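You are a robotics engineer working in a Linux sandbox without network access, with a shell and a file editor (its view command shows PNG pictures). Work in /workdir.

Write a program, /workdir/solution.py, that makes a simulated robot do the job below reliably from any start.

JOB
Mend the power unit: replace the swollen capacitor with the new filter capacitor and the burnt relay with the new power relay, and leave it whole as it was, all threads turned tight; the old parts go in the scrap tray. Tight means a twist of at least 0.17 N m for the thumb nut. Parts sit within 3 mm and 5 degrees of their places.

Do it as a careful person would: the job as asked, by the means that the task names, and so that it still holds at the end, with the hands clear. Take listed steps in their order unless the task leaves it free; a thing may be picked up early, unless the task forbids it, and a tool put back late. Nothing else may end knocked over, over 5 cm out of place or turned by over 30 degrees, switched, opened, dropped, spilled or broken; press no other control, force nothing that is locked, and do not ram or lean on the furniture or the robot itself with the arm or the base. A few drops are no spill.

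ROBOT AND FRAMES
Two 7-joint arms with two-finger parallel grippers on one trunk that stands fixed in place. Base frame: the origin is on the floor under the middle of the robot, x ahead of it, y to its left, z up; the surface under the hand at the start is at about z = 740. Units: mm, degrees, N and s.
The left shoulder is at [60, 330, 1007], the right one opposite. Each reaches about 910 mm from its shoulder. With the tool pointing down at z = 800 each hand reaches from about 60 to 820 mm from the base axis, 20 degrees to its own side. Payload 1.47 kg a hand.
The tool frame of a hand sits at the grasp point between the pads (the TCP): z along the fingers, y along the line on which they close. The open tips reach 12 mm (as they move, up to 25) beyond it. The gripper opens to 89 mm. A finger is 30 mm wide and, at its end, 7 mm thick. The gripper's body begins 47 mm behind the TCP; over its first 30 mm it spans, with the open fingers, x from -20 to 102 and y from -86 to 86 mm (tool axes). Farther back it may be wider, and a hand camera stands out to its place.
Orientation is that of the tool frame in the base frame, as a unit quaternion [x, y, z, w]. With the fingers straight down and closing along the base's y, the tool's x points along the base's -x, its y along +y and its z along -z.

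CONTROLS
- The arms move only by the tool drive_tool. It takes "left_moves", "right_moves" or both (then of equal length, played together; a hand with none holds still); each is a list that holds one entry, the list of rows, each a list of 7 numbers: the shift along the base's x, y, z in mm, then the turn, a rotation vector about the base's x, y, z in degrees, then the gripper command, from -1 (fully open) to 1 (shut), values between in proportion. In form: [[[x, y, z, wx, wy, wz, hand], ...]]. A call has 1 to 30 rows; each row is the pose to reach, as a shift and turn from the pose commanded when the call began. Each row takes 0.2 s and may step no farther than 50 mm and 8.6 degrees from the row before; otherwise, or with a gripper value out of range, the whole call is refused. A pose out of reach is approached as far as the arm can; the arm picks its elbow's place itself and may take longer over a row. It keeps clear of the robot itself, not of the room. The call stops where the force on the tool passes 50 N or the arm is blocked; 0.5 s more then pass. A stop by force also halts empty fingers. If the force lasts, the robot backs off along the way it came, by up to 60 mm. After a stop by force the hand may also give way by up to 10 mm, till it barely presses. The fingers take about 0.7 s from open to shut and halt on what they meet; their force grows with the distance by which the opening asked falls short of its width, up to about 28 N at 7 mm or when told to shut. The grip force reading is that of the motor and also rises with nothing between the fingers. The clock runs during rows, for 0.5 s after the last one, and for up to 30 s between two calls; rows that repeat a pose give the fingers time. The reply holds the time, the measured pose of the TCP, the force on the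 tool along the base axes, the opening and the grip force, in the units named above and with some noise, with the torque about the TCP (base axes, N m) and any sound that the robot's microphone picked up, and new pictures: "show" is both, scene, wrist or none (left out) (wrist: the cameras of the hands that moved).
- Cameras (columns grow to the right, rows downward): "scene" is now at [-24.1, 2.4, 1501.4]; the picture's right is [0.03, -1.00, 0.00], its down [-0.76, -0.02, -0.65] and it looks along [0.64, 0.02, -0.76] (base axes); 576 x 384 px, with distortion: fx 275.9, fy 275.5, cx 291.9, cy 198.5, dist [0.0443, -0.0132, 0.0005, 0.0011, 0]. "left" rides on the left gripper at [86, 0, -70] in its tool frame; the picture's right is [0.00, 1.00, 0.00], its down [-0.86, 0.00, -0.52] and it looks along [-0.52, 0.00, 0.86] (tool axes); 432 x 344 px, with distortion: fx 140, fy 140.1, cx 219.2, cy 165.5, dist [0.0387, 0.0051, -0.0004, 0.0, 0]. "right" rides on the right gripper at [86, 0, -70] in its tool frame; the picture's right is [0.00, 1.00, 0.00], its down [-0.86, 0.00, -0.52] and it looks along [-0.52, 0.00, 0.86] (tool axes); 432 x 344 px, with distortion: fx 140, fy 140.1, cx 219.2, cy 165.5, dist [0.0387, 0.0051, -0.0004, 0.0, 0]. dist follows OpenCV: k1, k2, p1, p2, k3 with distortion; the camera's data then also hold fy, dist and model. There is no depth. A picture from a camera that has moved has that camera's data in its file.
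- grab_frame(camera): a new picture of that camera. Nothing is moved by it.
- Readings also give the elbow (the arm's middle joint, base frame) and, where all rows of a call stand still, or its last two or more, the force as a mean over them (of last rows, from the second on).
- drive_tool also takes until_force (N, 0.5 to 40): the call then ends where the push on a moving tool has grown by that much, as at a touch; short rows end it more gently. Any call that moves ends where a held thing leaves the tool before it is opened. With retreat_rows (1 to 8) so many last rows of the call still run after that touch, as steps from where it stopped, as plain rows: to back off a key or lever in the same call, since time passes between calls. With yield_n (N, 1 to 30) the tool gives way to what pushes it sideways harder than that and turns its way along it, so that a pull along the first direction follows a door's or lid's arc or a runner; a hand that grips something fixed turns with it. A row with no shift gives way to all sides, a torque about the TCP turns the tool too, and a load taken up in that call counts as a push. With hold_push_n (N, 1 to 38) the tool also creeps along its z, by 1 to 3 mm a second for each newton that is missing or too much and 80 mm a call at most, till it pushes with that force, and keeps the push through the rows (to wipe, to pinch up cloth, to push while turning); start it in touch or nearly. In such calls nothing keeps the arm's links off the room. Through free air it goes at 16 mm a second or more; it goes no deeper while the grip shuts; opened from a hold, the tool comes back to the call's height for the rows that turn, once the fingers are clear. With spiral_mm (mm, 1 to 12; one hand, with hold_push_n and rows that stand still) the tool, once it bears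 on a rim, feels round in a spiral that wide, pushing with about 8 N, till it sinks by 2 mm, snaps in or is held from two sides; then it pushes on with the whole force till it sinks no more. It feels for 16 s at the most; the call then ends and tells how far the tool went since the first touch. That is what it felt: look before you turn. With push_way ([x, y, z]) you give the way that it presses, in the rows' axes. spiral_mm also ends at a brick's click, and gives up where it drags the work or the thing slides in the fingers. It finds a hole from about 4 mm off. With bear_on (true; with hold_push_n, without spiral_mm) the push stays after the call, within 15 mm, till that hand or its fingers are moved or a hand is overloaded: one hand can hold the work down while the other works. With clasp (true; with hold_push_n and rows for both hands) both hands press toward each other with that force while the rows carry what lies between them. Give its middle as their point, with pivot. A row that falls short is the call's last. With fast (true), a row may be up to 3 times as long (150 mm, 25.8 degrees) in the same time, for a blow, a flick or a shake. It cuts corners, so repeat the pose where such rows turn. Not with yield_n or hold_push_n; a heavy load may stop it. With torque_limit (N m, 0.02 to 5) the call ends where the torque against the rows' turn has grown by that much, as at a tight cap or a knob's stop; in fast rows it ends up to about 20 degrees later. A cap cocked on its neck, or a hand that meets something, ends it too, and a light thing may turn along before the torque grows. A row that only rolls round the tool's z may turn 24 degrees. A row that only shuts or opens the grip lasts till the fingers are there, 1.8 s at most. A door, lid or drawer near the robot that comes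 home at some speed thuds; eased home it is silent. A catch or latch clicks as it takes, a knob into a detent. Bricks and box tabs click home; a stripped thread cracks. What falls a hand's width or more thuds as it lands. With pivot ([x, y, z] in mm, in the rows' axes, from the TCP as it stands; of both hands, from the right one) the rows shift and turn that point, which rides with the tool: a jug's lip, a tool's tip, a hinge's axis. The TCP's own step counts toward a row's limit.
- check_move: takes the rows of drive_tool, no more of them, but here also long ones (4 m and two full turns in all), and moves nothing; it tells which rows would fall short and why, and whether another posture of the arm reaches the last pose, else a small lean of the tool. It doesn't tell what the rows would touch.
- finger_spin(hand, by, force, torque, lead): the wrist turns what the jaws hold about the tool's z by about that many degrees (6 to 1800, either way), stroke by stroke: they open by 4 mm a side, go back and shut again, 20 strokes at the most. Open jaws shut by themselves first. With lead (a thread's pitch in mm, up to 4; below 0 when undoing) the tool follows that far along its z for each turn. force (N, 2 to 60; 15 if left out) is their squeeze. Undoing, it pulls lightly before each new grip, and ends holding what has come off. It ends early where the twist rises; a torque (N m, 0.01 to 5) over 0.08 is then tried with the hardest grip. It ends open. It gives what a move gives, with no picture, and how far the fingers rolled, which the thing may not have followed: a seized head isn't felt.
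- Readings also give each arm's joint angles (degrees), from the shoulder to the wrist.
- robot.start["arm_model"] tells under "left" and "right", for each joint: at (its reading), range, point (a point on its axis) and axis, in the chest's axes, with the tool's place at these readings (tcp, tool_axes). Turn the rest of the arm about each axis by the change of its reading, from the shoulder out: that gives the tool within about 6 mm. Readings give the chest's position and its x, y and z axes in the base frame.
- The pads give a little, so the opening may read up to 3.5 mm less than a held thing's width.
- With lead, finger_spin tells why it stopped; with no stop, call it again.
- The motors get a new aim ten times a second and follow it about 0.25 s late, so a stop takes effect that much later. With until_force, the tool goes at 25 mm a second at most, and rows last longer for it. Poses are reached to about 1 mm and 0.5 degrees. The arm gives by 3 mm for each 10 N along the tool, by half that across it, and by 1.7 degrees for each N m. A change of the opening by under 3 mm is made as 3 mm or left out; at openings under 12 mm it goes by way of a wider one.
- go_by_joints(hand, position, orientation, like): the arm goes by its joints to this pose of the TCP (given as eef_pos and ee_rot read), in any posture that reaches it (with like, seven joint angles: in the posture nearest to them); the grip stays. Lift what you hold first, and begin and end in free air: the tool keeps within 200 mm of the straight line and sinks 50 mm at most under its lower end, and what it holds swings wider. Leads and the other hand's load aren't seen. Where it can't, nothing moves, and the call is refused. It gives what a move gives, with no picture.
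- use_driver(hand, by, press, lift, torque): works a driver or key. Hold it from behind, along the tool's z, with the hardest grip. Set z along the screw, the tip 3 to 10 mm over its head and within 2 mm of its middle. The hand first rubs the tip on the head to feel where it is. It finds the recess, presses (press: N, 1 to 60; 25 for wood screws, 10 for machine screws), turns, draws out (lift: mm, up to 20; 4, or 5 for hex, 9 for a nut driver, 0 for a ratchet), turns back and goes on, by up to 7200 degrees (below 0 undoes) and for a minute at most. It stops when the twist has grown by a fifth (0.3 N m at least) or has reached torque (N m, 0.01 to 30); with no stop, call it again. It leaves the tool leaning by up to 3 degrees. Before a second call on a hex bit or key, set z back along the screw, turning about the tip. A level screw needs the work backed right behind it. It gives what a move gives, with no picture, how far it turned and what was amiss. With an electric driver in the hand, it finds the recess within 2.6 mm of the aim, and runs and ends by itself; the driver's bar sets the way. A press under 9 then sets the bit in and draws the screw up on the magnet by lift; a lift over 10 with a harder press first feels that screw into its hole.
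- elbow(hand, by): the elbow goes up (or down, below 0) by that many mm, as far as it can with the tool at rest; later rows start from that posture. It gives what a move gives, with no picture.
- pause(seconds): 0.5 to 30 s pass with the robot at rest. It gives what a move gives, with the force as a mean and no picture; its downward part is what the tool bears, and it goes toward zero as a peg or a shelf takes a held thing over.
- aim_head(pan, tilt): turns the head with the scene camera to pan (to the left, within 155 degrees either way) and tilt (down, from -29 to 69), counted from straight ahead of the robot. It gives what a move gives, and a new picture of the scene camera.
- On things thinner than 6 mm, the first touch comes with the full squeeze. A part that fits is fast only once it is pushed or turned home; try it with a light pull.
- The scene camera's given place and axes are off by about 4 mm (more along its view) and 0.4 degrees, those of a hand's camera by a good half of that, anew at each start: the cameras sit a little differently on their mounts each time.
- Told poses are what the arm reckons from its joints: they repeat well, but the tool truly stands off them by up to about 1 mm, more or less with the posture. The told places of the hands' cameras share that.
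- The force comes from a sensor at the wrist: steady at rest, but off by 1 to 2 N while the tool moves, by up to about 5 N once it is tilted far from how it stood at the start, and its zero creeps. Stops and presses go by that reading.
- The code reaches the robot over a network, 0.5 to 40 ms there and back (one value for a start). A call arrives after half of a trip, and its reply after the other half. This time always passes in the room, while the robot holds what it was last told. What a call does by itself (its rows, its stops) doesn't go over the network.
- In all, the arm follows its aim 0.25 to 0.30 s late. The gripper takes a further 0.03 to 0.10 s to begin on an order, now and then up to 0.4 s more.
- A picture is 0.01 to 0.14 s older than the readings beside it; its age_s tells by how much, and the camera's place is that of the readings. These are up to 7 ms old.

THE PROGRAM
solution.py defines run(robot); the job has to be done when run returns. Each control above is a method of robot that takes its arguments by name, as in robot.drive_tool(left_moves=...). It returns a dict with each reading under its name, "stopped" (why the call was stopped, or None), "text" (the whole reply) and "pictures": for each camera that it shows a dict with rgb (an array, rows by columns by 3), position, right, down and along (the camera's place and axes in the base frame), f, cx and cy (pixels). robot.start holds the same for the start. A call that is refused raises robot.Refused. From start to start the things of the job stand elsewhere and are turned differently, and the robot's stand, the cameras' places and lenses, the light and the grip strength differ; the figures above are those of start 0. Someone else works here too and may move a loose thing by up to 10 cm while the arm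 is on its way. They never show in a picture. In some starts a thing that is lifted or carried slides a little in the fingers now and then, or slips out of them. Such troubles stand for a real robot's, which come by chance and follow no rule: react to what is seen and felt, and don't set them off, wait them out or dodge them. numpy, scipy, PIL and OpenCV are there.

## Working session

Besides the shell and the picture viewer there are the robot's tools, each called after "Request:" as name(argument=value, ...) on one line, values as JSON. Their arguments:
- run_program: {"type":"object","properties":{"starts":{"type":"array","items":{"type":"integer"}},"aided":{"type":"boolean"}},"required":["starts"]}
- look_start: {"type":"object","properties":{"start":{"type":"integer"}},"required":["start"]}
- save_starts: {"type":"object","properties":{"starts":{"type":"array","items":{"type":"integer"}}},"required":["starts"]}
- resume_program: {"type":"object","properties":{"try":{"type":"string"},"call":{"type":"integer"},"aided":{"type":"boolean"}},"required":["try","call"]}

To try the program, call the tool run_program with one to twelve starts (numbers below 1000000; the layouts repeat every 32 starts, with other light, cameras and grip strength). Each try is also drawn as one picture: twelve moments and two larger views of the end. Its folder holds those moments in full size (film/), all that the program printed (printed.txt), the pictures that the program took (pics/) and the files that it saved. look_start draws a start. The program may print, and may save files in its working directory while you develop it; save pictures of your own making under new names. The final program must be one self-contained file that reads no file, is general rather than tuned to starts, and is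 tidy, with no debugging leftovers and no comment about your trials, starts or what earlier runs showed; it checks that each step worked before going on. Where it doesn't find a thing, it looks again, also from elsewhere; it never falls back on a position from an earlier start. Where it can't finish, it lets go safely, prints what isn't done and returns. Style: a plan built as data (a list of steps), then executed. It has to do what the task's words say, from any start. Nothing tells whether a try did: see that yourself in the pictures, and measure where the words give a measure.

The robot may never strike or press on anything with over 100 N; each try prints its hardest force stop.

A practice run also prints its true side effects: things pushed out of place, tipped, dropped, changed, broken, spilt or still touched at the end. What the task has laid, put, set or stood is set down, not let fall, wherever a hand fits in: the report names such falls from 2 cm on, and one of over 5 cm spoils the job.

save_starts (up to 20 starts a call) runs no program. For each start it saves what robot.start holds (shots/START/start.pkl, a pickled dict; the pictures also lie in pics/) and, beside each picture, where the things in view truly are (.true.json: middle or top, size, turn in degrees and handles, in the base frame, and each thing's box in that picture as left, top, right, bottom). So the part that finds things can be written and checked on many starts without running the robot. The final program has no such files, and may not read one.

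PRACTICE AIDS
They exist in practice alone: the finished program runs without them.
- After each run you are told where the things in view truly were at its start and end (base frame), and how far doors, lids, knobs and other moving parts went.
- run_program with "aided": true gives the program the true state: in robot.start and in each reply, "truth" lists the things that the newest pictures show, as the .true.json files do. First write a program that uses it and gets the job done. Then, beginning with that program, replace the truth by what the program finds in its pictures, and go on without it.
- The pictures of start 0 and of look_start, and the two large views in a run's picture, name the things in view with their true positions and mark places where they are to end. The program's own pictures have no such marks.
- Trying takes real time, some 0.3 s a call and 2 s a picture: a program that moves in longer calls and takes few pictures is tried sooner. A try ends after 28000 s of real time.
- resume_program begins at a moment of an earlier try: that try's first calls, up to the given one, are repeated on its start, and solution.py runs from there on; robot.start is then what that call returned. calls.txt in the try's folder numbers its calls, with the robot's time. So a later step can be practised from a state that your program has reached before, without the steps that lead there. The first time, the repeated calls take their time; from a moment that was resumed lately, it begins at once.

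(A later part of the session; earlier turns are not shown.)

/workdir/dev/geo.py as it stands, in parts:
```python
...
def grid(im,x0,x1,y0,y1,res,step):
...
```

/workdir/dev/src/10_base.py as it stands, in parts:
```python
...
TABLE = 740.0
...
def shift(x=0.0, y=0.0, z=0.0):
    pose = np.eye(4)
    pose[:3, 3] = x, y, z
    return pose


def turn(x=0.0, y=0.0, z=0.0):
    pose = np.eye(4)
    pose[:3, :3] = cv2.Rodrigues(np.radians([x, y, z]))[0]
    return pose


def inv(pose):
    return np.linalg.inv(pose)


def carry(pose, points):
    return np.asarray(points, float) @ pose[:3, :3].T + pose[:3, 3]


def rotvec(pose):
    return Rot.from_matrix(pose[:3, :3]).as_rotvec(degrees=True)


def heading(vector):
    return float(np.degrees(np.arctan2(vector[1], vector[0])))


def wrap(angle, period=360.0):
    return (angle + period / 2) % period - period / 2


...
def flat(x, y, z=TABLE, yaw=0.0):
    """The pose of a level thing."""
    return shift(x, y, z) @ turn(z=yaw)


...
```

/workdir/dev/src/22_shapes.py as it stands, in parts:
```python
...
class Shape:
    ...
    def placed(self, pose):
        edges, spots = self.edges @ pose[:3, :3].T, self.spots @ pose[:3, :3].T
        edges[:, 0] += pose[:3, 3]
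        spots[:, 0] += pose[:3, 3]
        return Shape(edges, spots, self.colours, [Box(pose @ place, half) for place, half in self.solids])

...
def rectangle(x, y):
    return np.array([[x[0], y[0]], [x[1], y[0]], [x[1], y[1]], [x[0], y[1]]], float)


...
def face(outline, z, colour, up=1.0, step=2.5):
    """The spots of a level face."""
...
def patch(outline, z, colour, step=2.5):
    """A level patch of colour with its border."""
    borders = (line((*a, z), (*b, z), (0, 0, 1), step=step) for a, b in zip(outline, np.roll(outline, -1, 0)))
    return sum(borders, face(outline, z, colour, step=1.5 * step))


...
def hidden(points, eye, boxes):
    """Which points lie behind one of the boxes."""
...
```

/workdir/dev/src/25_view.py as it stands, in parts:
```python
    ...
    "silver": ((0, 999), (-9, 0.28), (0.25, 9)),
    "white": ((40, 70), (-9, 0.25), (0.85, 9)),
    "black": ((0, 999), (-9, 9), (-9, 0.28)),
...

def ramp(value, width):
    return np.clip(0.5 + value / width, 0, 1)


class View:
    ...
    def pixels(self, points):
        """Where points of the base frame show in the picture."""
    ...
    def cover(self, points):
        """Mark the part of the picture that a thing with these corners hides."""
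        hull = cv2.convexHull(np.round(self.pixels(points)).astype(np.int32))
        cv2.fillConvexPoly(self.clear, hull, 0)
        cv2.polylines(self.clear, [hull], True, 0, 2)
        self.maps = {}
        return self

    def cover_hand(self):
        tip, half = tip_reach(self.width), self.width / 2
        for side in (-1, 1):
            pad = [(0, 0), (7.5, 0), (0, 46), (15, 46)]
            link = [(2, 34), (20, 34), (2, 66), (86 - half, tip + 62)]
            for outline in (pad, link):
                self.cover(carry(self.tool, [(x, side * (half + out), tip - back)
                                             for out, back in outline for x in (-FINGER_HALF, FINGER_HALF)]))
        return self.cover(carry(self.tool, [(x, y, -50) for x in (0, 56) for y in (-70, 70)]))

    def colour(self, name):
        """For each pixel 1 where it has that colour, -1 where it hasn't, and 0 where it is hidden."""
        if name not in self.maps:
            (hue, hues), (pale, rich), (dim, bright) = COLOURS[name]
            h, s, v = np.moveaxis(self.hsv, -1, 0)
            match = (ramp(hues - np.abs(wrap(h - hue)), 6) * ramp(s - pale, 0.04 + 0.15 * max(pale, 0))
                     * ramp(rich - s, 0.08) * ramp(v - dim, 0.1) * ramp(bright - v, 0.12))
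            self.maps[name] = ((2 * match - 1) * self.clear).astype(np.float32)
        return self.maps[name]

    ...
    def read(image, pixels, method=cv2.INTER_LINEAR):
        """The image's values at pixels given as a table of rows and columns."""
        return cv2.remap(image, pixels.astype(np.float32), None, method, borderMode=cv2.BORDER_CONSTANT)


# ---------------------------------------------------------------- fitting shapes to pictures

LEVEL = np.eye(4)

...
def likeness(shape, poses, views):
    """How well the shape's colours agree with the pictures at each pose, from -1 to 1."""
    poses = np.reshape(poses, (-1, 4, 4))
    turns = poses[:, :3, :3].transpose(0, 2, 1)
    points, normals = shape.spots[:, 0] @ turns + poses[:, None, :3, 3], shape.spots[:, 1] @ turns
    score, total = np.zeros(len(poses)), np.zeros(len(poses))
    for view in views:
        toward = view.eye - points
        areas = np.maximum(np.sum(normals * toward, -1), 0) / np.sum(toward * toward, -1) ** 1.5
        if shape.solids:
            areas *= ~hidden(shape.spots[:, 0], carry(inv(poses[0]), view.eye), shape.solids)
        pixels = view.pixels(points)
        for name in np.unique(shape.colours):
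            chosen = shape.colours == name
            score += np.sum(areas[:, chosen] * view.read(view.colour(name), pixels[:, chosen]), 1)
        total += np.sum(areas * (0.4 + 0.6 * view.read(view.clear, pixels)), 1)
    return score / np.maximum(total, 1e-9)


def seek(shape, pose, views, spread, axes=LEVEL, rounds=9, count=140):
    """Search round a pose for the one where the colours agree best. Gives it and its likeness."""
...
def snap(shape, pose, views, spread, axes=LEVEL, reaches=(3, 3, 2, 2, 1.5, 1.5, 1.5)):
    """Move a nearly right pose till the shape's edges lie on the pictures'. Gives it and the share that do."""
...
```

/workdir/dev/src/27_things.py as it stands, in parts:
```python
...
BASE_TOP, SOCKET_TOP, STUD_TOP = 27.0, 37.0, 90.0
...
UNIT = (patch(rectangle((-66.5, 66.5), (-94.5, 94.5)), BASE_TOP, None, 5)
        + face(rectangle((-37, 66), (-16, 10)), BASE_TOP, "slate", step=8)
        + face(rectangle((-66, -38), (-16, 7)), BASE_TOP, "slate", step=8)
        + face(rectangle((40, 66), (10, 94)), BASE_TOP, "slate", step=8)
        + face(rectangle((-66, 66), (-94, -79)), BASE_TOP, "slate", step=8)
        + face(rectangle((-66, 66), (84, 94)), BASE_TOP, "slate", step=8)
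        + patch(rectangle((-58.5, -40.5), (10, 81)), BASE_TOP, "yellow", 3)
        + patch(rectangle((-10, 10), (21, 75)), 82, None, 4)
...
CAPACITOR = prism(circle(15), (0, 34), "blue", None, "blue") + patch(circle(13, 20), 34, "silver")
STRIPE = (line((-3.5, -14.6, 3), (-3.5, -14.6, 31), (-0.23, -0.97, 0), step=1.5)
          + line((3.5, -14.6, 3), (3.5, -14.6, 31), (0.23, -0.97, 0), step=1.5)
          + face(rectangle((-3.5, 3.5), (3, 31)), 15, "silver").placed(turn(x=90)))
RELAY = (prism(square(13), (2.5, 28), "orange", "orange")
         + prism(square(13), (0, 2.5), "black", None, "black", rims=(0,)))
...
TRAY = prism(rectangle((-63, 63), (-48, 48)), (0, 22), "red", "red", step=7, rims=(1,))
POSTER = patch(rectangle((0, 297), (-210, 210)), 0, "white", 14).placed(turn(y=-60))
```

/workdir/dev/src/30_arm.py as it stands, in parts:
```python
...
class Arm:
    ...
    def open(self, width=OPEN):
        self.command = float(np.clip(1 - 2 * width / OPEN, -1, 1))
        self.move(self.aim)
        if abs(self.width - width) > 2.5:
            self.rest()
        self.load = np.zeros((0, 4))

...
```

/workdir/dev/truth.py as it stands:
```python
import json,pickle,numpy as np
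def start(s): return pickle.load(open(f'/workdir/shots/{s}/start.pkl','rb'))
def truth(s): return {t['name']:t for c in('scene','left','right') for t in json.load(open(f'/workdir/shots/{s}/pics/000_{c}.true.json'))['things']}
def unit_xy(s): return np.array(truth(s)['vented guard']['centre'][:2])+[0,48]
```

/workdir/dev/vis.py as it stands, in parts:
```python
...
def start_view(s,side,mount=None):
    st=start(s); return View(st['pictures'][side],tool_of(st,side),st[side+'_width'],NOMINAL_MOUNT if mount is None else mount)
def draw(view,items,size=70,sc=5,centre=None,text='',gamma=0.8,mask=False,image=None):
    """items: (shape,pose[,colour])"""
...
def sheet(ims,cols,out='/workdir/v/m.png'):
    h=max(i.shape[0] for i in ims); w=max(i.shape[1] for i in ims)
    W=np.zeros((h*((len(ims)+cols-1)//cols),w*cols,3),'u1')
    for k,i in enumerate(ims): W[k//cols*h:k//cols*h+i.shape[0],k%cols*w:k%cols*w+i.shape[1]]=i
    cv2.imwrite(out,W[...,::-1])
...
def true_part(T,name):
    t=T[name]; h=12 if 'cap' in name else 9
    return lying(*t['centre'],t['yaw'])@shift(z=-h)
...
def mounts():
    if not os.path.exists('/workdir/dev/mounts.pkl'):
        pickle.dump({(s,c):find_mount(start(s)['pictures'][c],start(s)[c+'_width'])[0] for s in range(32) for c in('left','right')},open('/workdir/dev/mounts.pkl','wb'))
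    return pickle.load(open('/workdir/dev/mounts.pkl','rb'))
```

View /workdir/v/m.png

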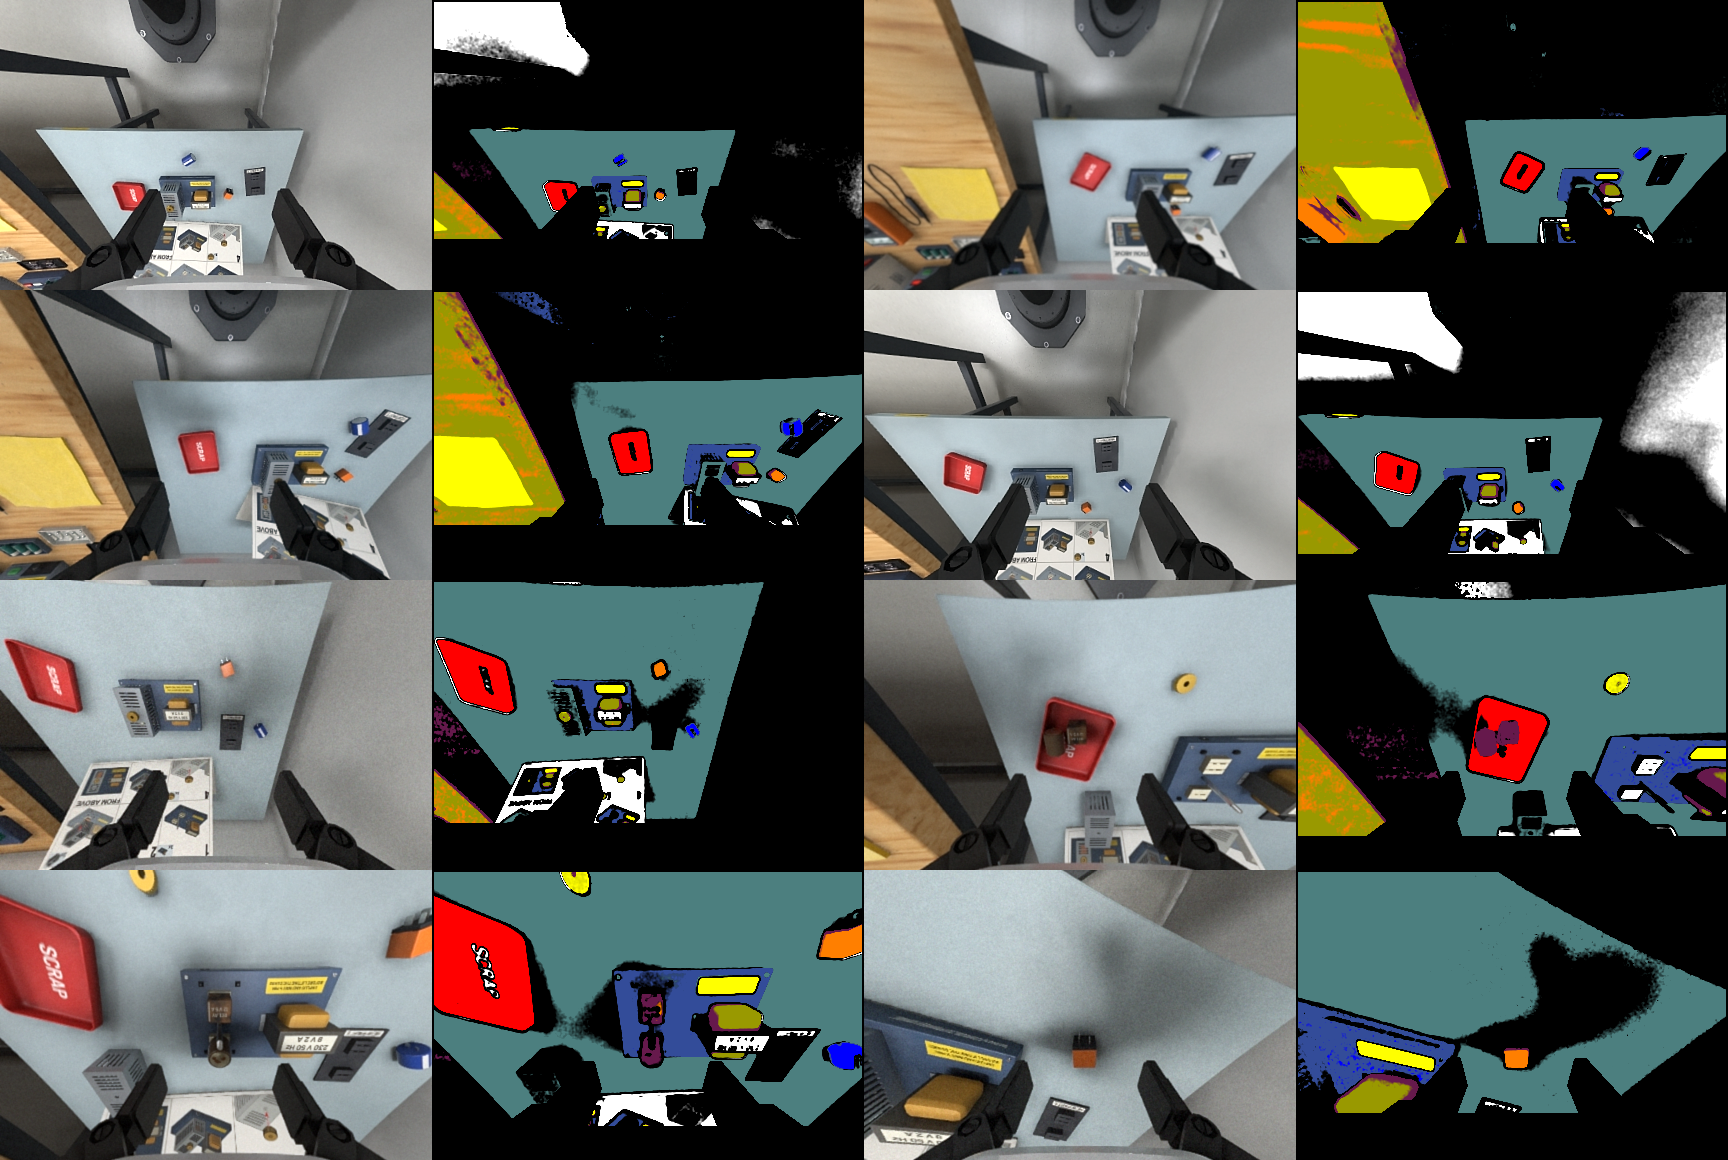

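```bash
cd /workdir/dev && python3 - <<'E'
s=open('src/25_view.py').read()
s=s.replace('[(x, y, -50) for x in (0, 56) for y in (-70, 70)]','[(x, y, -57) for x in (0, 53) for y in (-60, 60)]')
s=s.replace('''        if shape.solids:
            areas *= ~hidden(shape.spots[:, 0], carry(inv(poses[0]), view.eye), shape.solids)
''','')
s=s.replace('"white": ((40, 70), (-9, 0.25), (0.85, 9)),','"white": ((0, 999), (-9, 0.055), (0.85, 9)),')
s=s.replace('''        return cv2.remap(image, pixels.astype(np.float32), None, method, borderMode=cv2.BORDER_CONSTANT)
''','''        return cv2.remap(image, pixels.astype(np.float32), None, method, borderMode=cv2.BORDER_CONSTANT)

    def shows(self, name, points):
        """The colour's agreement at points of the base frame, given as a table of rows and columns."""
        return self.read(self.colour(name), self.pixels(points))
''')
s+='''def grid(x, y, z, step):
    """A table of level points that covers these ranges."""
    return np.stack(np.broadcast_arrays(np.arange(*x, step)[:, None], np.arange(*y, step), z), -1)


def find_table(views):
    """The ranges of x and y that the table's top covers, or None."""
    points = grid((150, 1100), (-700, 900), TABLE, 5)
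    top = np.max([view.shows("table", points) for view in views], 0) > 0.3
    _, labels, sizes, _ = cv2.connectedComponentsWithStats(cv2.morphologyEx(
        top.astype(np.uint8), cv2.MORPH_OPEN, np.ones((5, 5))))
    if len(sizes) < 2 or sizes[1:, cv2.CC_STAT_AREA].max() < 3000:
        return None
    x, y, _ = points[labels == 1 + sizes[1:, cv2.CC_STAT_AREA].argmax()].T
    return tuple(np.percentile(x, [0.3, 99.7])), tuple(np.percentile(y, [0.3, 99.7]))


def search(thing, views, x, y, level=TABLE):
    """Look for a thing that rests within these ranges. Gives the best pose and its likeness."""
    shape, step, tried = thing.shape, thing.size / 5, []
    for rest in thing.rests:
        anchor = carry(rest, shape.spots[shape.colours == thing.colour, 0].mean(0))
        cells = grid(x, y, level + anchor[2], step)
        cells = cells[np.max([view.shows(thing.colour, cells) for view in views], 0) > 0]
        turned = np.array([turn(z=yaw) @ shift(*-anchor) @ rest for yaw in np.arange(0, 360, 15)])
        tried += [shift(*cell) @ turned for cell in cells[::1 + len(cells) // 150]]
    if not tried:
        return None, -1.0
    tried = np.concatenate(tried)
    scores, found = likeness(shape, tried, views), []
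    for _ in range(4):
        pose = tried[scores.argmax()]
        found.append(seek(shape, pose, views, (0.6 * step, 0.6 * step, 0, 0, 0, 9), rounds=6, count=90))
        alike = (np.einsum("nab,ab->n", tried[:, :3, :3], pose[:3, :3]) > 2.4)
        scores[alike & (np.linalg.norm((tried - pose)[:, :3, 3], axis=1) < thing.size)] = -9
    return max(found, key=lambda entry: entry[1])


'''
open('src/25_view.py','w').write(s)
s=open('src/27_things.py').read()
a=s.index('POSTER =')
s=s[:a]+'''POSTER = ((patch(rectangle((0, 297), (-210, 210)), 0, None, 12)
           + face(rectangle((0, 150), (-210, 210)), 0, "white", step=20)).placed(turn(y=-60))
          + face(rectangle((-45, -3), (-250, 250)), 0, "table", step=20)
          + face(rectangle((-3, 40), (215, 250)), 0, "table", step=12)
          + face(rectangle((-3, 40), (-250, -215)), 0, "table", step=12))


def on_side(half):
    """A part's frame as it lies with its key mark up and its pins toward +x."""
    return shift(z=half) @ turn(y=-90) @ turn(z=-90)


class Thing:
    def __init__(self, name, shape, colour, size, rests=(LEVEL,)):
        self.name, self.shape, self.colour, self.size, self.rests = name, shape, colour, size, rests


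'''
open('src/27_things.py','w').write(s)
E
cat > t7.py <<'E'
from vis import *
import time
MM=mounts(); ims=[]
TH=dict(poster=Thing('poster',POSTER,'white',150),unit=Thing('u',UNIT,'yellow',40),tray=Thing('t',TRAY,'red',100),cap=Thing('c',CAPACITOR+STRIPE,'blue',30,[on_side(15)]),relay=Thing('r',RELAY,'orange',26,[on_side(13)]))
for s in range(32):
    T=truth(s); u=unit_xy(s); t=time.time()
    V=[start_view(s,c,MM[s,c]).cover_hand() for c in('left','right')]
    x,y=find_table(V); out='%2d tab %4d %4d %4d %4d'%(s,x[0]-u[0],x[1]-u[0],y[0]-u[1],y[1]-u[1]); items=[]
    for n,th in TH.items():
        p,l=search(th,V,x,y)
        if p is None: out+=' | none'; continue
        p,q=snap(th.shape,p,V,(5,5,0,0,0,5)); items.append((th.shape,p))
        if n=='poster':
            out+=' | %4d %4d %3d %.2f %.2f'%(*(p[:2,3]-u),heading(p[:,0]),l,q)
            for v in V: v.cover(carry(p@turn(y=-60),[(a,b,0) for a in(0,297) for b in(-210,210)]))
            continue
        tr={'unit':flat(*u),'cap':true_part(T,'filter capacitor'),'relay':true_part(T,'power relay')}.get(n)
        if n=='tray': tr=flat(*T['scrap tray']['centre'][:2],740,T['scrap tray']['yaw']) if 'scrap tray' in T else p
        e=np.linalg.norm(carry(p,th.shape.middle)-carry(tr,th.shape.middle)); a=rotvec(p@inv(tr))[2]
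        out+=' | %3.0f %4.0f %.2f %.2f'%(e,wrap(a,180 if n=='tray' else 360),l,q)
    print(out,'%.1fs'%(time.time()-t))
    v=start_view(s,'left',MM[s,'left']).cover_hand(); ims.append(draw(v,items,size=(200,130),sc=1.5,centre=v.pixels([*u,740])+[10,0],text=str(s)))
sheet(ims,6)
E
python3 t7.py
```

```text
 0 tab -225  480 -395  360 |  142 -147 -177 0.92 0.00 |   3   -0 0.32 0.70 |   4   -0 0.78 0.80 |  28  167 0.50 0.43 |   5 -178 0.36 0.92 1.4s
 1 tab -225  430 -395  360 |  316 -309 100 0.87 0.00 |   4    0 0.48 0.69 |   6    1 0.72 0.69 |  14   50 0.32 0.39 |   3 -120 0.27 0.60 1.5s
 2 tab -225  430 -395  355 |  322  243 -106 0.87 0.00 |   1   -0 0.31 0.81 |   2    0 0.75 0.69 |   3 -176 0.36 0.76 |   3    1 0.54 0.79 1.6s
 3 tab -225  430 -395  355 |  262 -280 109 0.89 0.00 |   3    0 0.40 0.66 |   3    0 0.73 0.65 |  29  172 0.61 0.35 |   3   96 0.59 0.78 1.7s
 4 tab -225  430 -395  355 |  276  270 -101 0.91 0.00 |   2    0 0.48 0.73 |   2    0 0.82 0.62 |  19 -166 0.51 0.37 |   2    0 0.71 0.67 1.7s
 5 tab -225  430 -395  365 |  168 -246 119 0.81 0.00 |   2    0 0.45 0.70 |   3   -0 0.71 0.63 |  16 -136 0.35 0.38 |  28  168 0.24 0.38 1.4s
 6 tab -225  430 -395  355 |   43 -286 108 0.94 0.00 |   6   -0 0.41 0.52 |   4    1 0.76 0.67 |   2    1 0.24 0.63 |   1   -7 0.51 0.72 1.5s
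 7 tab -225  480 -400  355 |  156 -318 100 0.95 0.00 |   5   -2 0.31 0.52 |   6   -1 0.69 0.66 |  13  -66 0.19 0.32 |   7  110 0.33 0.70 1.7s
 8 tab -225  430 -395  360 |   99  318 -89 0.81 0.00 |   2    0 0.48 0.73 |   0    0 0.75 0.85 |   2   -2 0.35 0.70 |   3   -3 0.56 0.84 1.8s
 9 tab -225  430 -395  355 | -128  109 -177 0.93 0.00 |   2   -1 0.31 0.70 |   4   -0 0.73 0.53 |  12  -52 0.50 0.37 |   7  -88 0.47 0.66 1.6s
10 tab -225  430 -395  360 |  251 -272 108 0.87 0.00 |   2   -0 0.41 0.63 |   4   -0 0.75 0.74 |   2    9 0.34 0.55 |   7  -79 0.52 0.59 1.6s
11 tab -225  430 -395  355 |  -98 -150 -176 1.00 0.00 |   0   -0 0.46 0.77 |   3    0 0.75 0.69 |   7  -89 0.71 0.70 |   2   -5 0.42 0.78 1.6s
12 tab -225  430 -395  360 |  125 -126 179 0.84 0.00 |  41 -180 0.42 0.46 |   0    0 0.77 0.85 |   2   -2 0.44 0.81 |   1   -4 0.58 0.90 1.7s
13 tab -225  480 -395  360 |  301  251 -99 0.94 0.00 |  42 -180 0.33 0.62 |   3   -0 0.79 0.74 |  12   18 0.38 0.41 |   1    1 0.49 0.86 1.9s
14 tab -225  430 -395  360 |  193 -260 107 0.95 0.00 |   1   -0 0.41 0.78 |   4    2 0.78 0.59 |  16   63 0.52 0.42 |   1   19 0.37 0.68 1.7s
15 tab -220  430 -395  360 |  133   92 169 0.85 0.00 |   1   -1 0.39 0.80 |   1    0 0.79 0.73 |  12  -70 0.33 0.38 |   6   91 0.26 0.74 1.7s
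16 tab -225  430 -395  355 |  108   52 -178 0.80 0.00 |   5   -1 0.33 0.68 |   9    1 0.78 0.71 |   8  159 0.20 0.48 |   4 -131 0.32 0.63 1.7s
17 tab -220  480 -400  355 |  223 -256 117 0.92 0.00 |   1    0 0.43 0.76 |   2    0 0.81 0.70 |   4  175 0.28 0.78 |   7   90 0.54 0.90 1.8s
18 tab -225  480 -400  360 |  287  159 -115 0.86 0.00 |   2   -0 0.31 0.75 |   3    0 0.75 0.73 |  13   94 0.49 0.47 |   1  -12 0.50 0.83 1.9s
19 tab -225  480 -395  360 |  306  219 -104 0.89 0.00 |   2    0 0.30 0.67 |   3   -0 0.73 0.72 |   0   -1 0.10 0.72 |   5   93 0.55 0.79 1.7s
20 tab -225  480 -395  360 |  298 -207 113 0.88 0.00 |   1   -0 0.36 0.80 |   1    0 0.79 0.73 |   8   90 0.57 0.78 |   4   91 0.53 0.75 1.5s
21 tab -225  480 -400  355 |  140    2 -176 0.89 0.00 |   1   -1 0.30 0.78 |   4   -1 0.65 0.83 |  29  -90 0.43 0.57 |   7  -75 0.67 0.49 1.5s
22 tab -225  430 -395  355 |  234 -262 107 0.87 0.00 |   4   -0 0.37 0.62 |   3    2 0.69 0.61 |  28  -54 0.62 0.38 |   6  -90 0.64 0.64 1.5s
23 tab -224  480 -395  355 |  113 -319 102 0.80 0.06 |   1   -1 0.30 0.71 |   2    0 0.77 0.57 |  20  -85 0.47 0.29 |   4    2 0.60 0.75 1.4s
24 tab -225  430 -395  360 | -112  100 -176 0.98 0.05 |  37 -179 0.35 0.52 |   3    1 0.77 0.83 |  13  -92 0.69 0.73 |   1   -5 0.43 0.78 1.3s
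25 tab -225  430 -395  355 |   97  240 -107 0.94 0.00 |   1   -1 0.34 0.67 |   4   -0 0.79 0.56 |  16  174 0.33 0.37 |   3  -27 0.58 0.69 1.3s
26 tab -225  480 -395  360 |  317  189 -113 0.85 0.00 |   1   -0 0.33 0.70 |   1    1 0.77 0.80 |  10  -95 0.59 0.56 |   4 -154 0.23 0.66 1.6s
27 tab -225  480 -395  355 |  119 -103 173 0.86 0.00 |   3   -1 0.27 0.77 |   3    0 0.83 0.76 |  23  111 0.38 0.57 |   6   13 0.76 0.57 1.4s
28 tab -225  480 -400  360 |  193  242 -109 0.95 0.00 |   2    0 0.30 0.63 |   2   -0 0.72 0.60 |   4 -178 0.33 0.76 |   1   -2 0.58 0.79 1.5s
29 tab -220  480 -405  355 |  135  -46 -171 0.90 0.00 |  37 -180 0.28 0.45 |   1    1 0.75 0.60 |   5  -86 0.14 0.27 |   2   -4 0.55 0.84 1.3s
30 tab -225  430 -395  360 |  110 -154 166 0.88 0.00 |   3   -0 0.37 0.71 |   5    0 0.72 0.85 |   2   -1 0.33 0.72 |   3  -54 0.43 0.63 1.2s
31 tab -225  430 -395  360 |  272 -260 107 0.90 0.00 |   3   -1 0.35 0.66 |   5    0 0.80 0.65 |  17 -141 0.45 0.43 |   3  -96 0.70 0.65 1.5s
```

View /workdir/v/m.png

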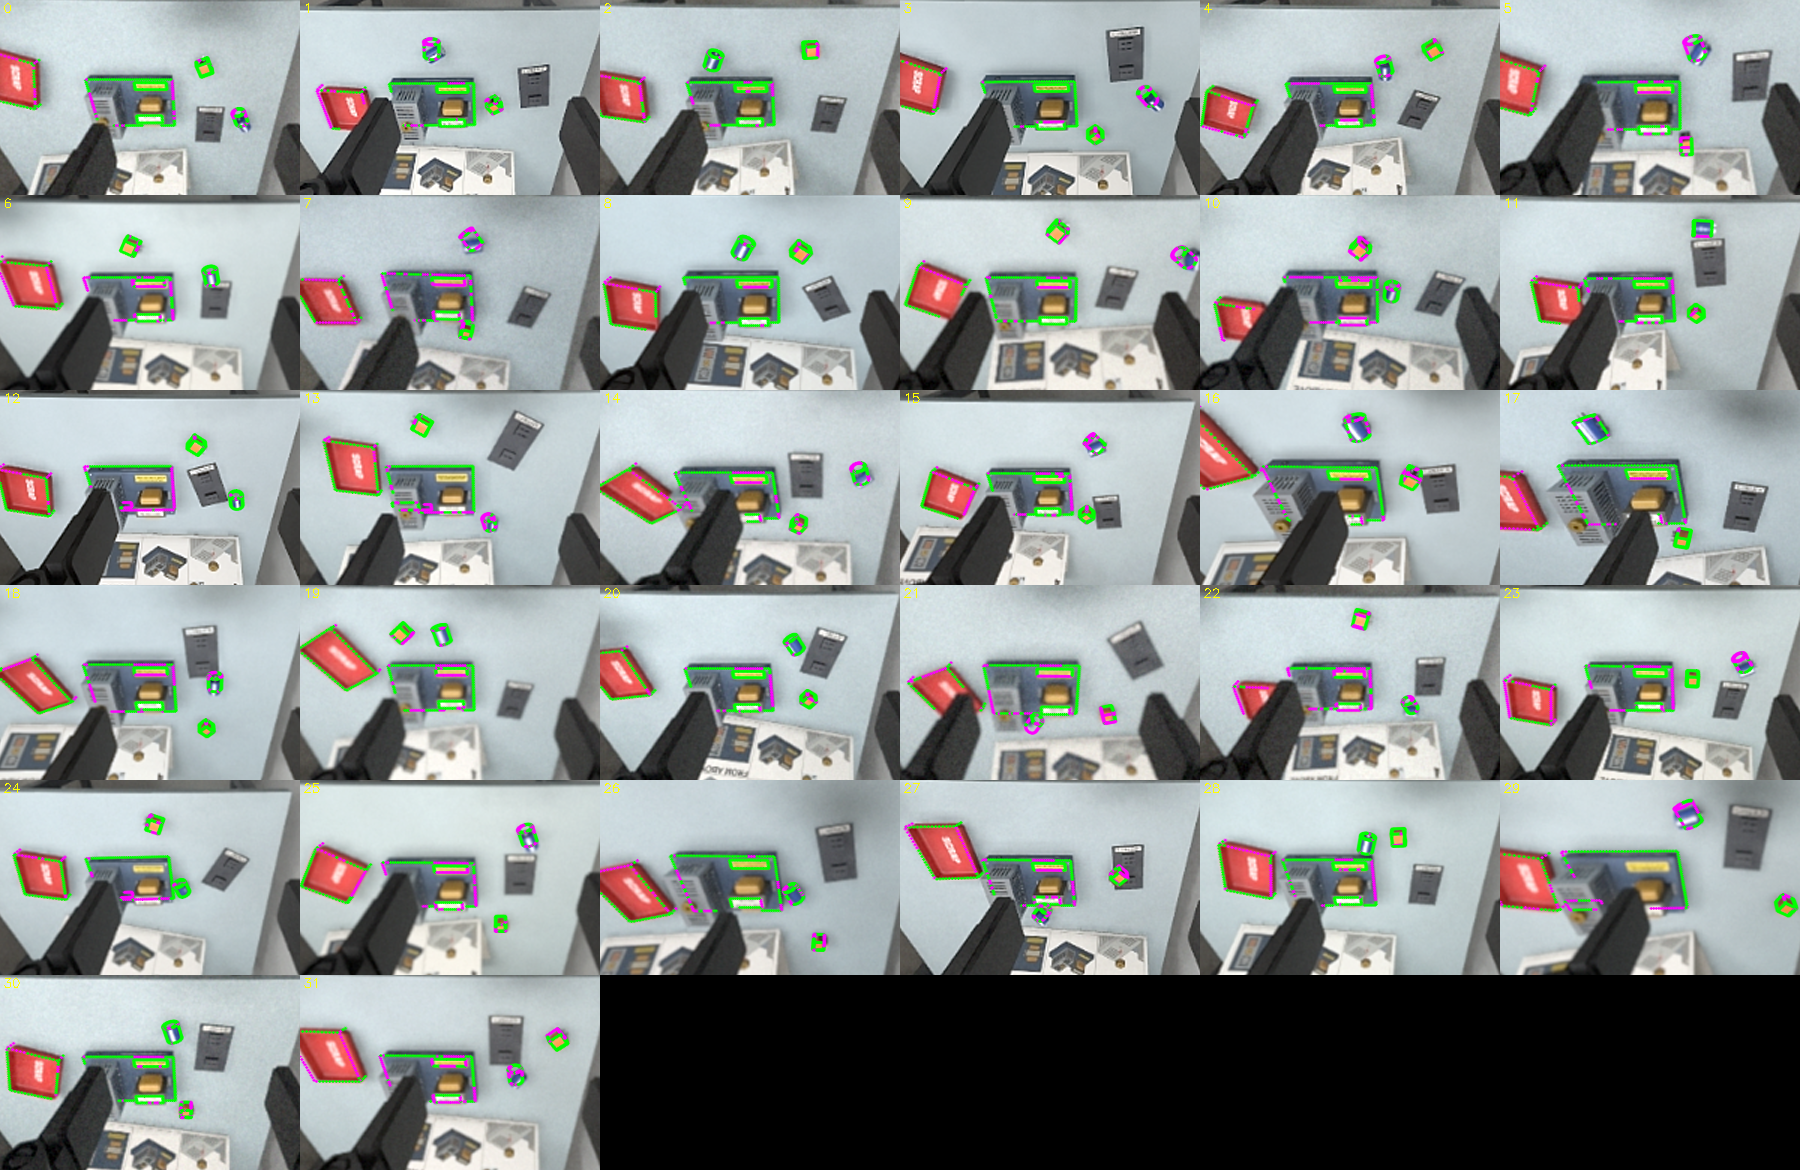

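```bash
cd /workdir/dev && python3 - <<'E'
s=open('src/25_view.py').read()
s=s.replace('''            self.maps[name] = ((2 * match - 1) * self.clear).astype(np.float32)''','''            self.maps[name] = (((1 + PROOF.get(name, 1)) * match - 1) * self.clear).astype(np.float32)''')
s=s.replace('''}


def ramp''','''}
# How much a match proves, for colours that the surroundings have as well.
PROOF = {"silver": 0.1, "black": 0.6}


def ramp''')
s=s.replace("    return score / np.maximum(total, 1e-9)","    return score / max(total.max(), 1e-9)")
s=s.replace("for yaw in np.arange(0, 360, 15)]","for yaw in thing.yaws]")
s=s.replace('''rounds=6, count=90))''','''rounds=6, count=90)[0])''')
s=s.replace('''    return max(found, key=lambda entry: entry[1])''','''    best = found[likeness(shape, found, views).argmax()]
    return best, likeness(shape, best, views)[0]''')
open('src/25_view.py','w').write(s)
s=open('src/27_things.py').read()
s=s.replace('''size, rests=(LEVEL,)):''','''size, rests=(LEVEL,), yaws=range(0, 360, 15)):
        self.yaws = yaws''')
s=s.replace('''BASE_TOP, "yellow", 3)''','''BASE_TOP, None, 3)
        + face(rectangle((-57, -42), (12, 79)), BASE_TOP, "yellow", 4, 6)''')
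open('src/27_things.py','w').write(s)
s=open('t7.py').read()
s=s.replace("'white',150)","'white',150,yaws=range(-40,41,10))").replace("CAPACITOR+STRIPE","CAPACITOR")
open('t7.py','w').write(s)
E
python3 t7.py
```

```text
 0 tab -225  480 -395  360 |  193  -87   3 0.19 0.78 |   3   -0 0.49 0.70 |   4   -0 0.78 0.80 |  28  165 0.22 0.43 |   5 -178 0.36 0.92 1.5s
 1 tab -225  430 -395  360 |  186   -1  -4 0.13 0.68 |   4    0 0.62 0.69 |   6    1 0.72 0.68 |  14   48 0.16 0.40 |   3 -117 0.28 0.60 1.5s
 2 tab -225  430 -395  355 |  187  -72   9 0.09 0.64 |   1   -0 0.50 0.81 |   2    0 0.75 0.69 |   3 -177 0.22 0.78 |   3    1 0.49 0.79 1.2s
 3 tab -225  430 -395  355 |  303  146 -40 -0.02 0.12 |   3    0 0.56 0.65 |   3    0 0.73 0.66 |  29  172 0.32 0.34 |   3   96 0.59 0.79 1.3s
 4 tab -225  430 -395  355 |  347  203 -80 0.16 0.16 |   2    0 0.63 0.72 |   2    0 0.82 0.62 |   2   -2 0.31 0.80 |   2    0 0.68 0.66 1.3s
 5 tab -225  430 -395  365 |  309  305 -75 0.32 0.56 |   2    0 0.60 0.70 |   3   -0 0.71 0.63 |  17 -136 0.16 0.38 |   8  172 0.24 0.87 1.4s
 6 tab -225  430 -395  355 |  357  302 -82 0.37 0.45 |   5   -0 0.57 0.58 |   4    1 0.75 0.65 |   2   -0 0.02 0.62 |   4  -95 0.50 0.75 1.4s
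 7 tab -225  480 -400  355 |  225   32 -32 0.09 0.24 |   5   -2 0.51 0.52 |   2   -1 0.68 0.67 |   6 -132 0.05 0.47 |   7  109 0.33 0.68 1.9s
 8 tab -225  430 -395  360 |  169   91  -8 0.15 0.85 |   2    0 0.62 0.73 |   0    0 0.75 0.85 |   2   -2 0.20 0.70 |   3   -3 0.56 0.84 1.3s
 9 tab -225  430 -395  355 |  175  403 -62 0.15 0.08 |   2   -1 0.50 0.70 |   4   -0 0.73 0.54 |   4  -92 0.25 0.68 |   7  -88 0.46 0.65 1.5s
10 tab -225  430 -395  360 |  316  337 -80 -0.01 0.39 |   2   -0 0.57 0.63 |   4   -0 0.75 0.70 |   3   -2 0.14 0.67 |   6  -93 0.51 0.74 1.6s
11 tab -225  430 -395  355 |  339   97 -83 -0.06 0.22 |   0   -0 0.61 0.77 |   3    0 0.75 0.68 |   7  -89 0.60 0.70 |   2   -4 0.42 0.77 1.6s
12 tab -225  430 -395  360 |  179   66  -2 0.16 0.87 |   1   -1 0.57 0.70 |   0    0 0.77 0.85 |   2   -2 0.15 0.81 |   1   -4 0.58 0.90 1.4s
13 tab -225  480 -395  360 |  193  -68   4 0.17 0.86 |   0   -0 0.47 0.89 |   3   -0 0.79 0.74 |   2    6 0.09 0.64 |   1    1 0.44 0.86 1.4s
14 tab -225  430 -395  360 |  316  278 -85 0.40 0.44 |   1   -0 0.59 0.78 |   4    2 0.78 0.59 |  19   55 0.28 0.40 |   1   19 0.37 0.69 1.6s
15 tab -220  430 -395  360 |  163 -101  -5 0.07 0.46 |   1   -1 0.55 0.80 |   1    0 0.79 0.74 |  12  -70 0.14 0.37 |   6   92 0.26 0.73 1.3s
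16 tab -225  430 -395  355 |  161  -79   1 0.20 0.75 |   5   -1 0.53 0.67 |   9    1 0.78 0.70 |   8  161 0.06 0.48 |   4 -133 0.28 0.63 1.5s
17 tab -220  480 -400  355 |  210   54   7 0.22 0.74 |   1    0 0.60 0.76 |   2    0 0.81 0.68 |   3    0 0.24 0.88 |   7   90 0.54 0.92 1.5s
18 tab -225  480 -400  360 |  415 -167   0 -0.02 0.46 |   2   -0 0.48 0.75 |   3    0 0.75 0.73 |  13   93 0.29 0.46 |   2   -8 0.48 0.78 1.8s
19 tab -225  480 -395  360 |  172  -90   9 0.21 0.60 |   2    0 0.48 0.67 |   3   -0 0.73 0.72 |   0   -1 -0.04 0.72 |   5   93 0.55 0.79 1.4s
20 tab -225  480 -395  360 |  291  335 -82 0.23 0.37 |   1   -0 0.53 0.80 |   1    0 0.79 0.73 |   8   90 0.40 0.78 |   4   91 0.53 0.73 1.5s
21 tab -225  480 -400  355 |  181  382 -55 0.33 0.13 |   1   -1 0.47 0.77 |   6   -1 0.64 0.89 |  27  -91 -0.15 0.38 |   4  -82 0.40 0.73 1.4s
22 tab -225  430 -395  355 |  312  314 -77 0.36 0.59 |   4   -0 0.54 0.62 |   3    2 0.69 0.62 |  27  -56 0.29 0.38 |   6  -90 0.64 0.64 1.5s
23 tab -224  480 -395  355 |  371  346 -80 0.03 0.50 |   1   -1 0.49 0.71 |   2    0 0.77 0.56 |  14 -104 0.21 0.38 |   4    2 0.60 0.75 1.5s
24 tab -225  430 -395  360 |  202  -15 -16 0.14 0.73 |   4    0 0.52 0.61 |   3    1 0.77 0.83 |  13  -91 0.40 0.73 |   1   -1 0.39 0.78 1.3s
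25 tab -225  430 -395  355 |  331 -323  81 -0.09 0.32 |   1   -1 0.52 0.67 |   4   -0 0.79 0.56 |  16  174 0.13 0.37 |   3  -27 0.57 0.68 1.3s
26 tab -225  480 -395  360 |  161 -143   3 0.16 0.66 |   1   -0 0.52 0.70 |   1    1 0.77 0.80 |  10  -93 0.38 0.56 |   4 -154 0.23 0.66 1.4s
27 tab -225  480 -395  355 |  300  296 -80 0.16 0.32 |   3   -1 0.45 0.77 |   3    0 0.82 0.75 |  18  111 0.29 0.57 |   6   12 0.75 0.57 1.4s
28 tab -225  480 -400  360 |  192  -44  -5 0.10 0.41 |   2    0 0.49 0.64 |   2   -0 0.73 0.60 |   4 -179 0.18 0.77 |   1   -1 0.58 0.79 1.3s
29 tab -220  480 -405  355 |  318 -341  86 0.48 0.25 |   2   -1 0.48 0.69 |   1    0 0.75 0.62 |   5  -86 0.03 0.27 |   2   -4 0.55 0.84 1.4s
30 tab -225  430 -395  360 |  297  258 -87 0.32 0.27 |   3   -0 0.52 0.70 |   5    0 0.72 0.86 |   2   -1 0.13 0.73 |   5  -78 0.40 0.81 1.2s
31 tab -225  430 -395  360 |  364  272 -85 0.40 0.60 |   4   -1 0.53 0.63 |   5    0 0.80 0.65 |  17 -142 0.21 0.43 |   3  -96 0.70 0.64 1.3s
```

View /workdir/v/m.png

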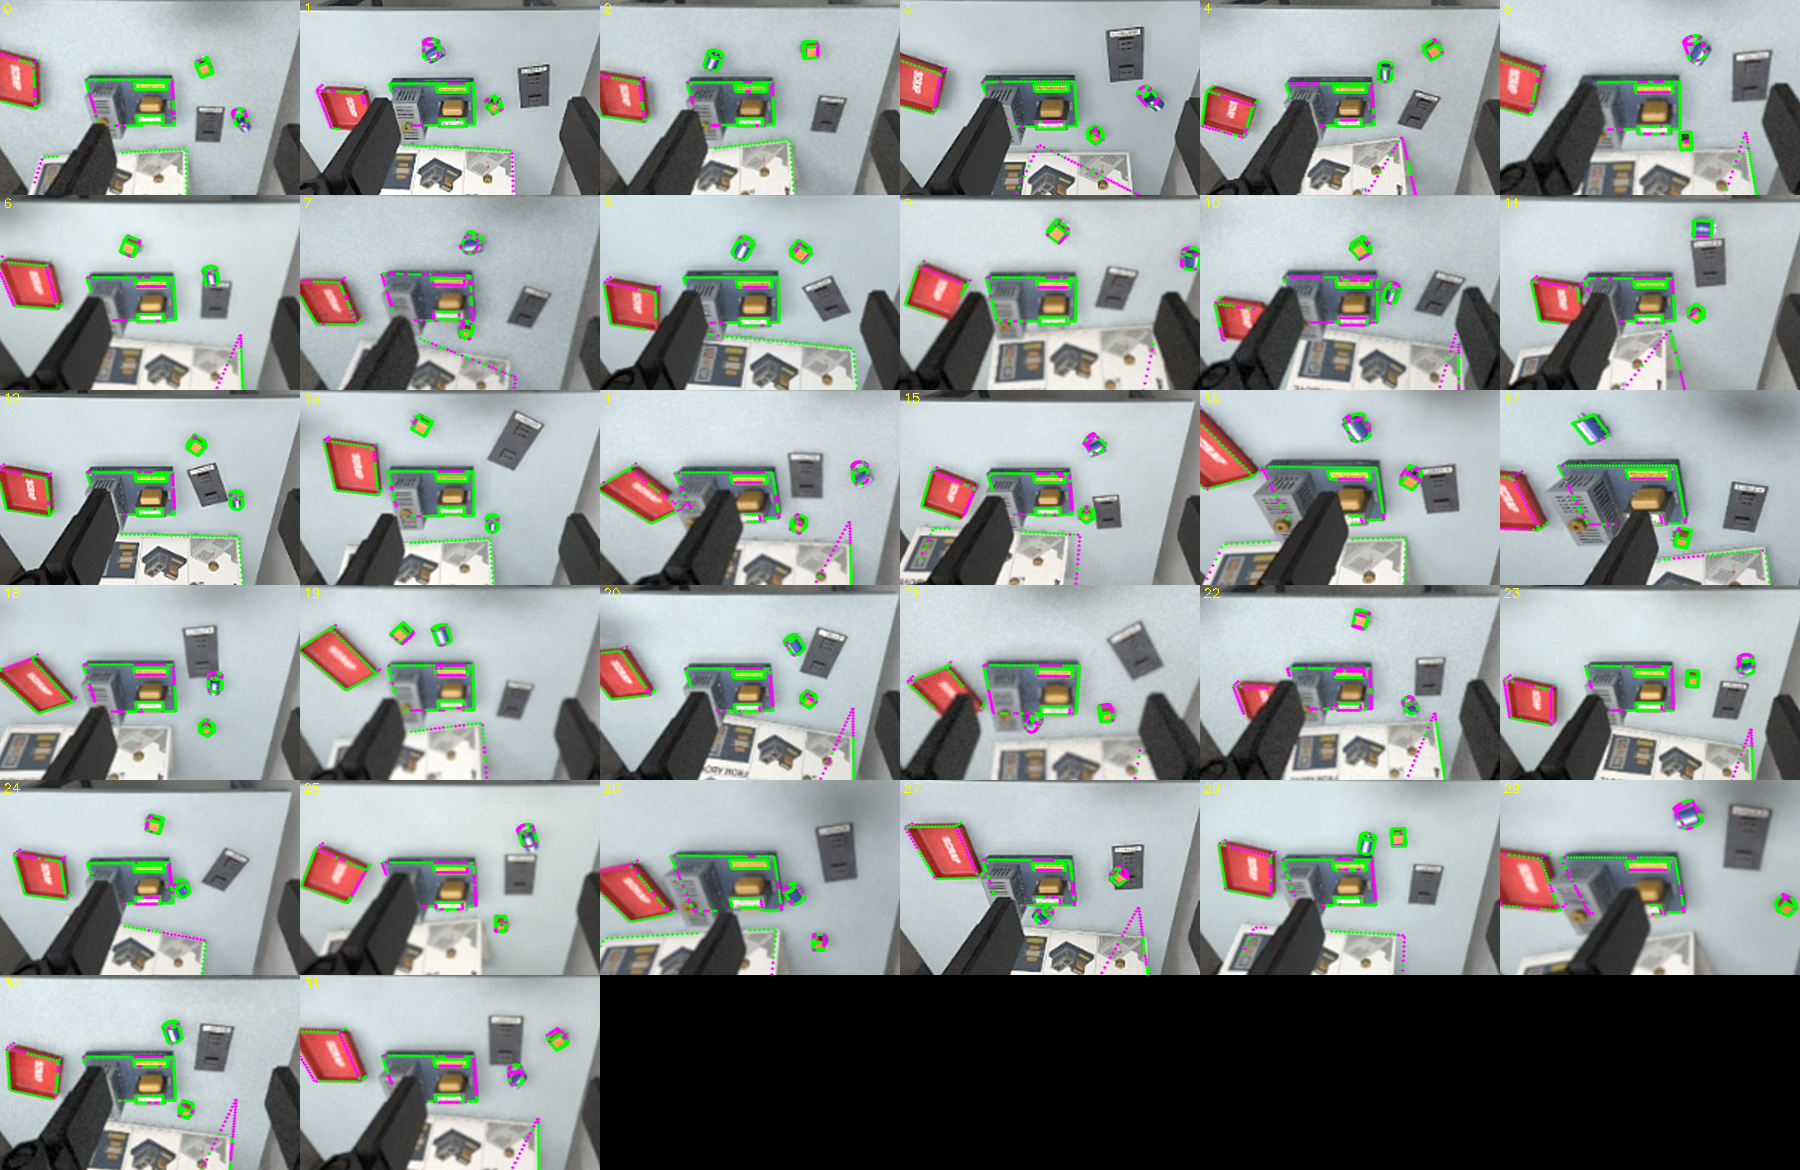

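```bash
cd /workdir/dev && python3 - <<'E'
s=open('src/25_view.py').read()
s=s.replace('''        if name not in self.maps:
''','''        if name.startswith("not "):
            return 0.4 * self.clear - self.colour(name[4:])
        if name not in self.maps:
''')
s=s.replace("(((1 + PROOF.get(name, 1)) * match - 1) * self.clear)","(((0.6 + PROOF.get(name, 1)) * match - 0.6) * self.clear)")
s=s.replace('"silver": 0.1,','"silver": 0.05,')
s=s.replace("For each pixel 1 where it has that colour, -1 where it hasn't, and 0 where it is hidden.","For each pixel up to 1 where it has that colour, less than 0 where it hasn't, and 0 where it is hidden.")
open('src/25_view.py','w').write(s)
s=open('src/27_things.py').read()
s=s.replace('''face(rectangle((0, 150), (-210, 210)), 0, "white", step=20)''','''face(rectangle((0, 45), (-210, 210)), 0, "not table", step=12)''').replace("(-45, -3), (-250, 250)), 0, \"table\", step=20","(-36, 0), (-250, 250)), 0, \"table\", step=12").replace("(-3, 40), (215, 250)","(0, 30), (210, 270)").replace("(-3, 40), (-250, -215)","(0, 30), (-270, -210)")
open('src/27_things.py','w').write(s)
s=open('t7.py').read()
s=s.replace("'white',150,yaws=range(-40,41,10))","'not table',120,yaws=range(-40,41,8))").replace("    print(out,'%.1fs'%(time.time()-t))\n","    print(' | '.join(out.split(' | ')[1::3]),end='\\n' if s%2 else '      ')\n").replace("sc=1.5","sc=1.2")
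open('t7.py','w').write(s)
E
python3 t7.py
```

```text
 -96 -121 -11 0.65 0.23 |  25  150 0.30 0.44       -62  -72   2 0.74 0.23 |   1   -0 0.30 0.74
 -68 -100  -2 0.72 0.28 |   1    0 0.37 0.82       -87  -85  -8 0.71 0.19 |   4   -3 0.43 0.68
 -60  -79   7 0.63 0.25 |   2   -4 0.39 0.86       -84  -75  -9 0.69 0.22 |  17 -136 0.28 0.38
 -84  -99  -7 0.71 0.24 |   2   -0 0.16 0.62       -58  -98   3 0.77 0.29 |   6 -132 0.22 0.47
 -53 -113   4 0.72 0.30 |   2   -2 0.32 0.70       -67 -111  -1 0.74 0.30 |   4   53 0.38 0.49
 -62   64   0 0.72 0.40 | none       -56 -111   3 0.75 0.23 |   8  -88 0.65 0.72
 -64 -114   0 0.73 0.34 |   2   -2 0.25 0.81      -111 -100 -17 0.63 0.21 |   3    2 0.07 0.80
 -64  -16   0 0.75 0.33 |  19   55 0.36 0.40       -62  -47   0 0.74 0.28 |  12  -70 0.27 0.38
 -67   30  -4 0.71 0.26 |   3    1 0.22 0.83       -58  -75   3 0.77 0.24 |   3    0 0.39 0.88
 -64 -115   0 0.70 0.36 |  13   92 0.39 0.45       -78  -79 -12 0.66 0.22 |   0   -1 0.13 0.72
 -81  -98  -6 0.68 0.23 |   8   90 0.47 0.78       -57  -87   2 0.74 0.24 | none
 -70   54   3 0.70 0.38 | none       -44 -118   8 0.68 0.20 |  14 -107 0.31 0.40
 -70  -66  -3 0.75 0.23 | none       -67  -99  -1 0.72 0.26 |   2  179 0.25 0.85
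 -49 -100   6 0.76 0.30 |  12  -88 0.60 0.63      -112  -93 -19 0.62 0.22 | 185 -145 -0.00 0.41
 -76  -83  -8 0.72 0.21 |   2   -0 0.31 0.80       -63  -92   0 0.80 0.42 |   5  -87 0.19 0.27
 -66 -116  -1 0.71 0.37 |   2   -1 0.25 0.73       -92  -93 -13 0.65 0.22 |  16 -144 0.30 0.43
```

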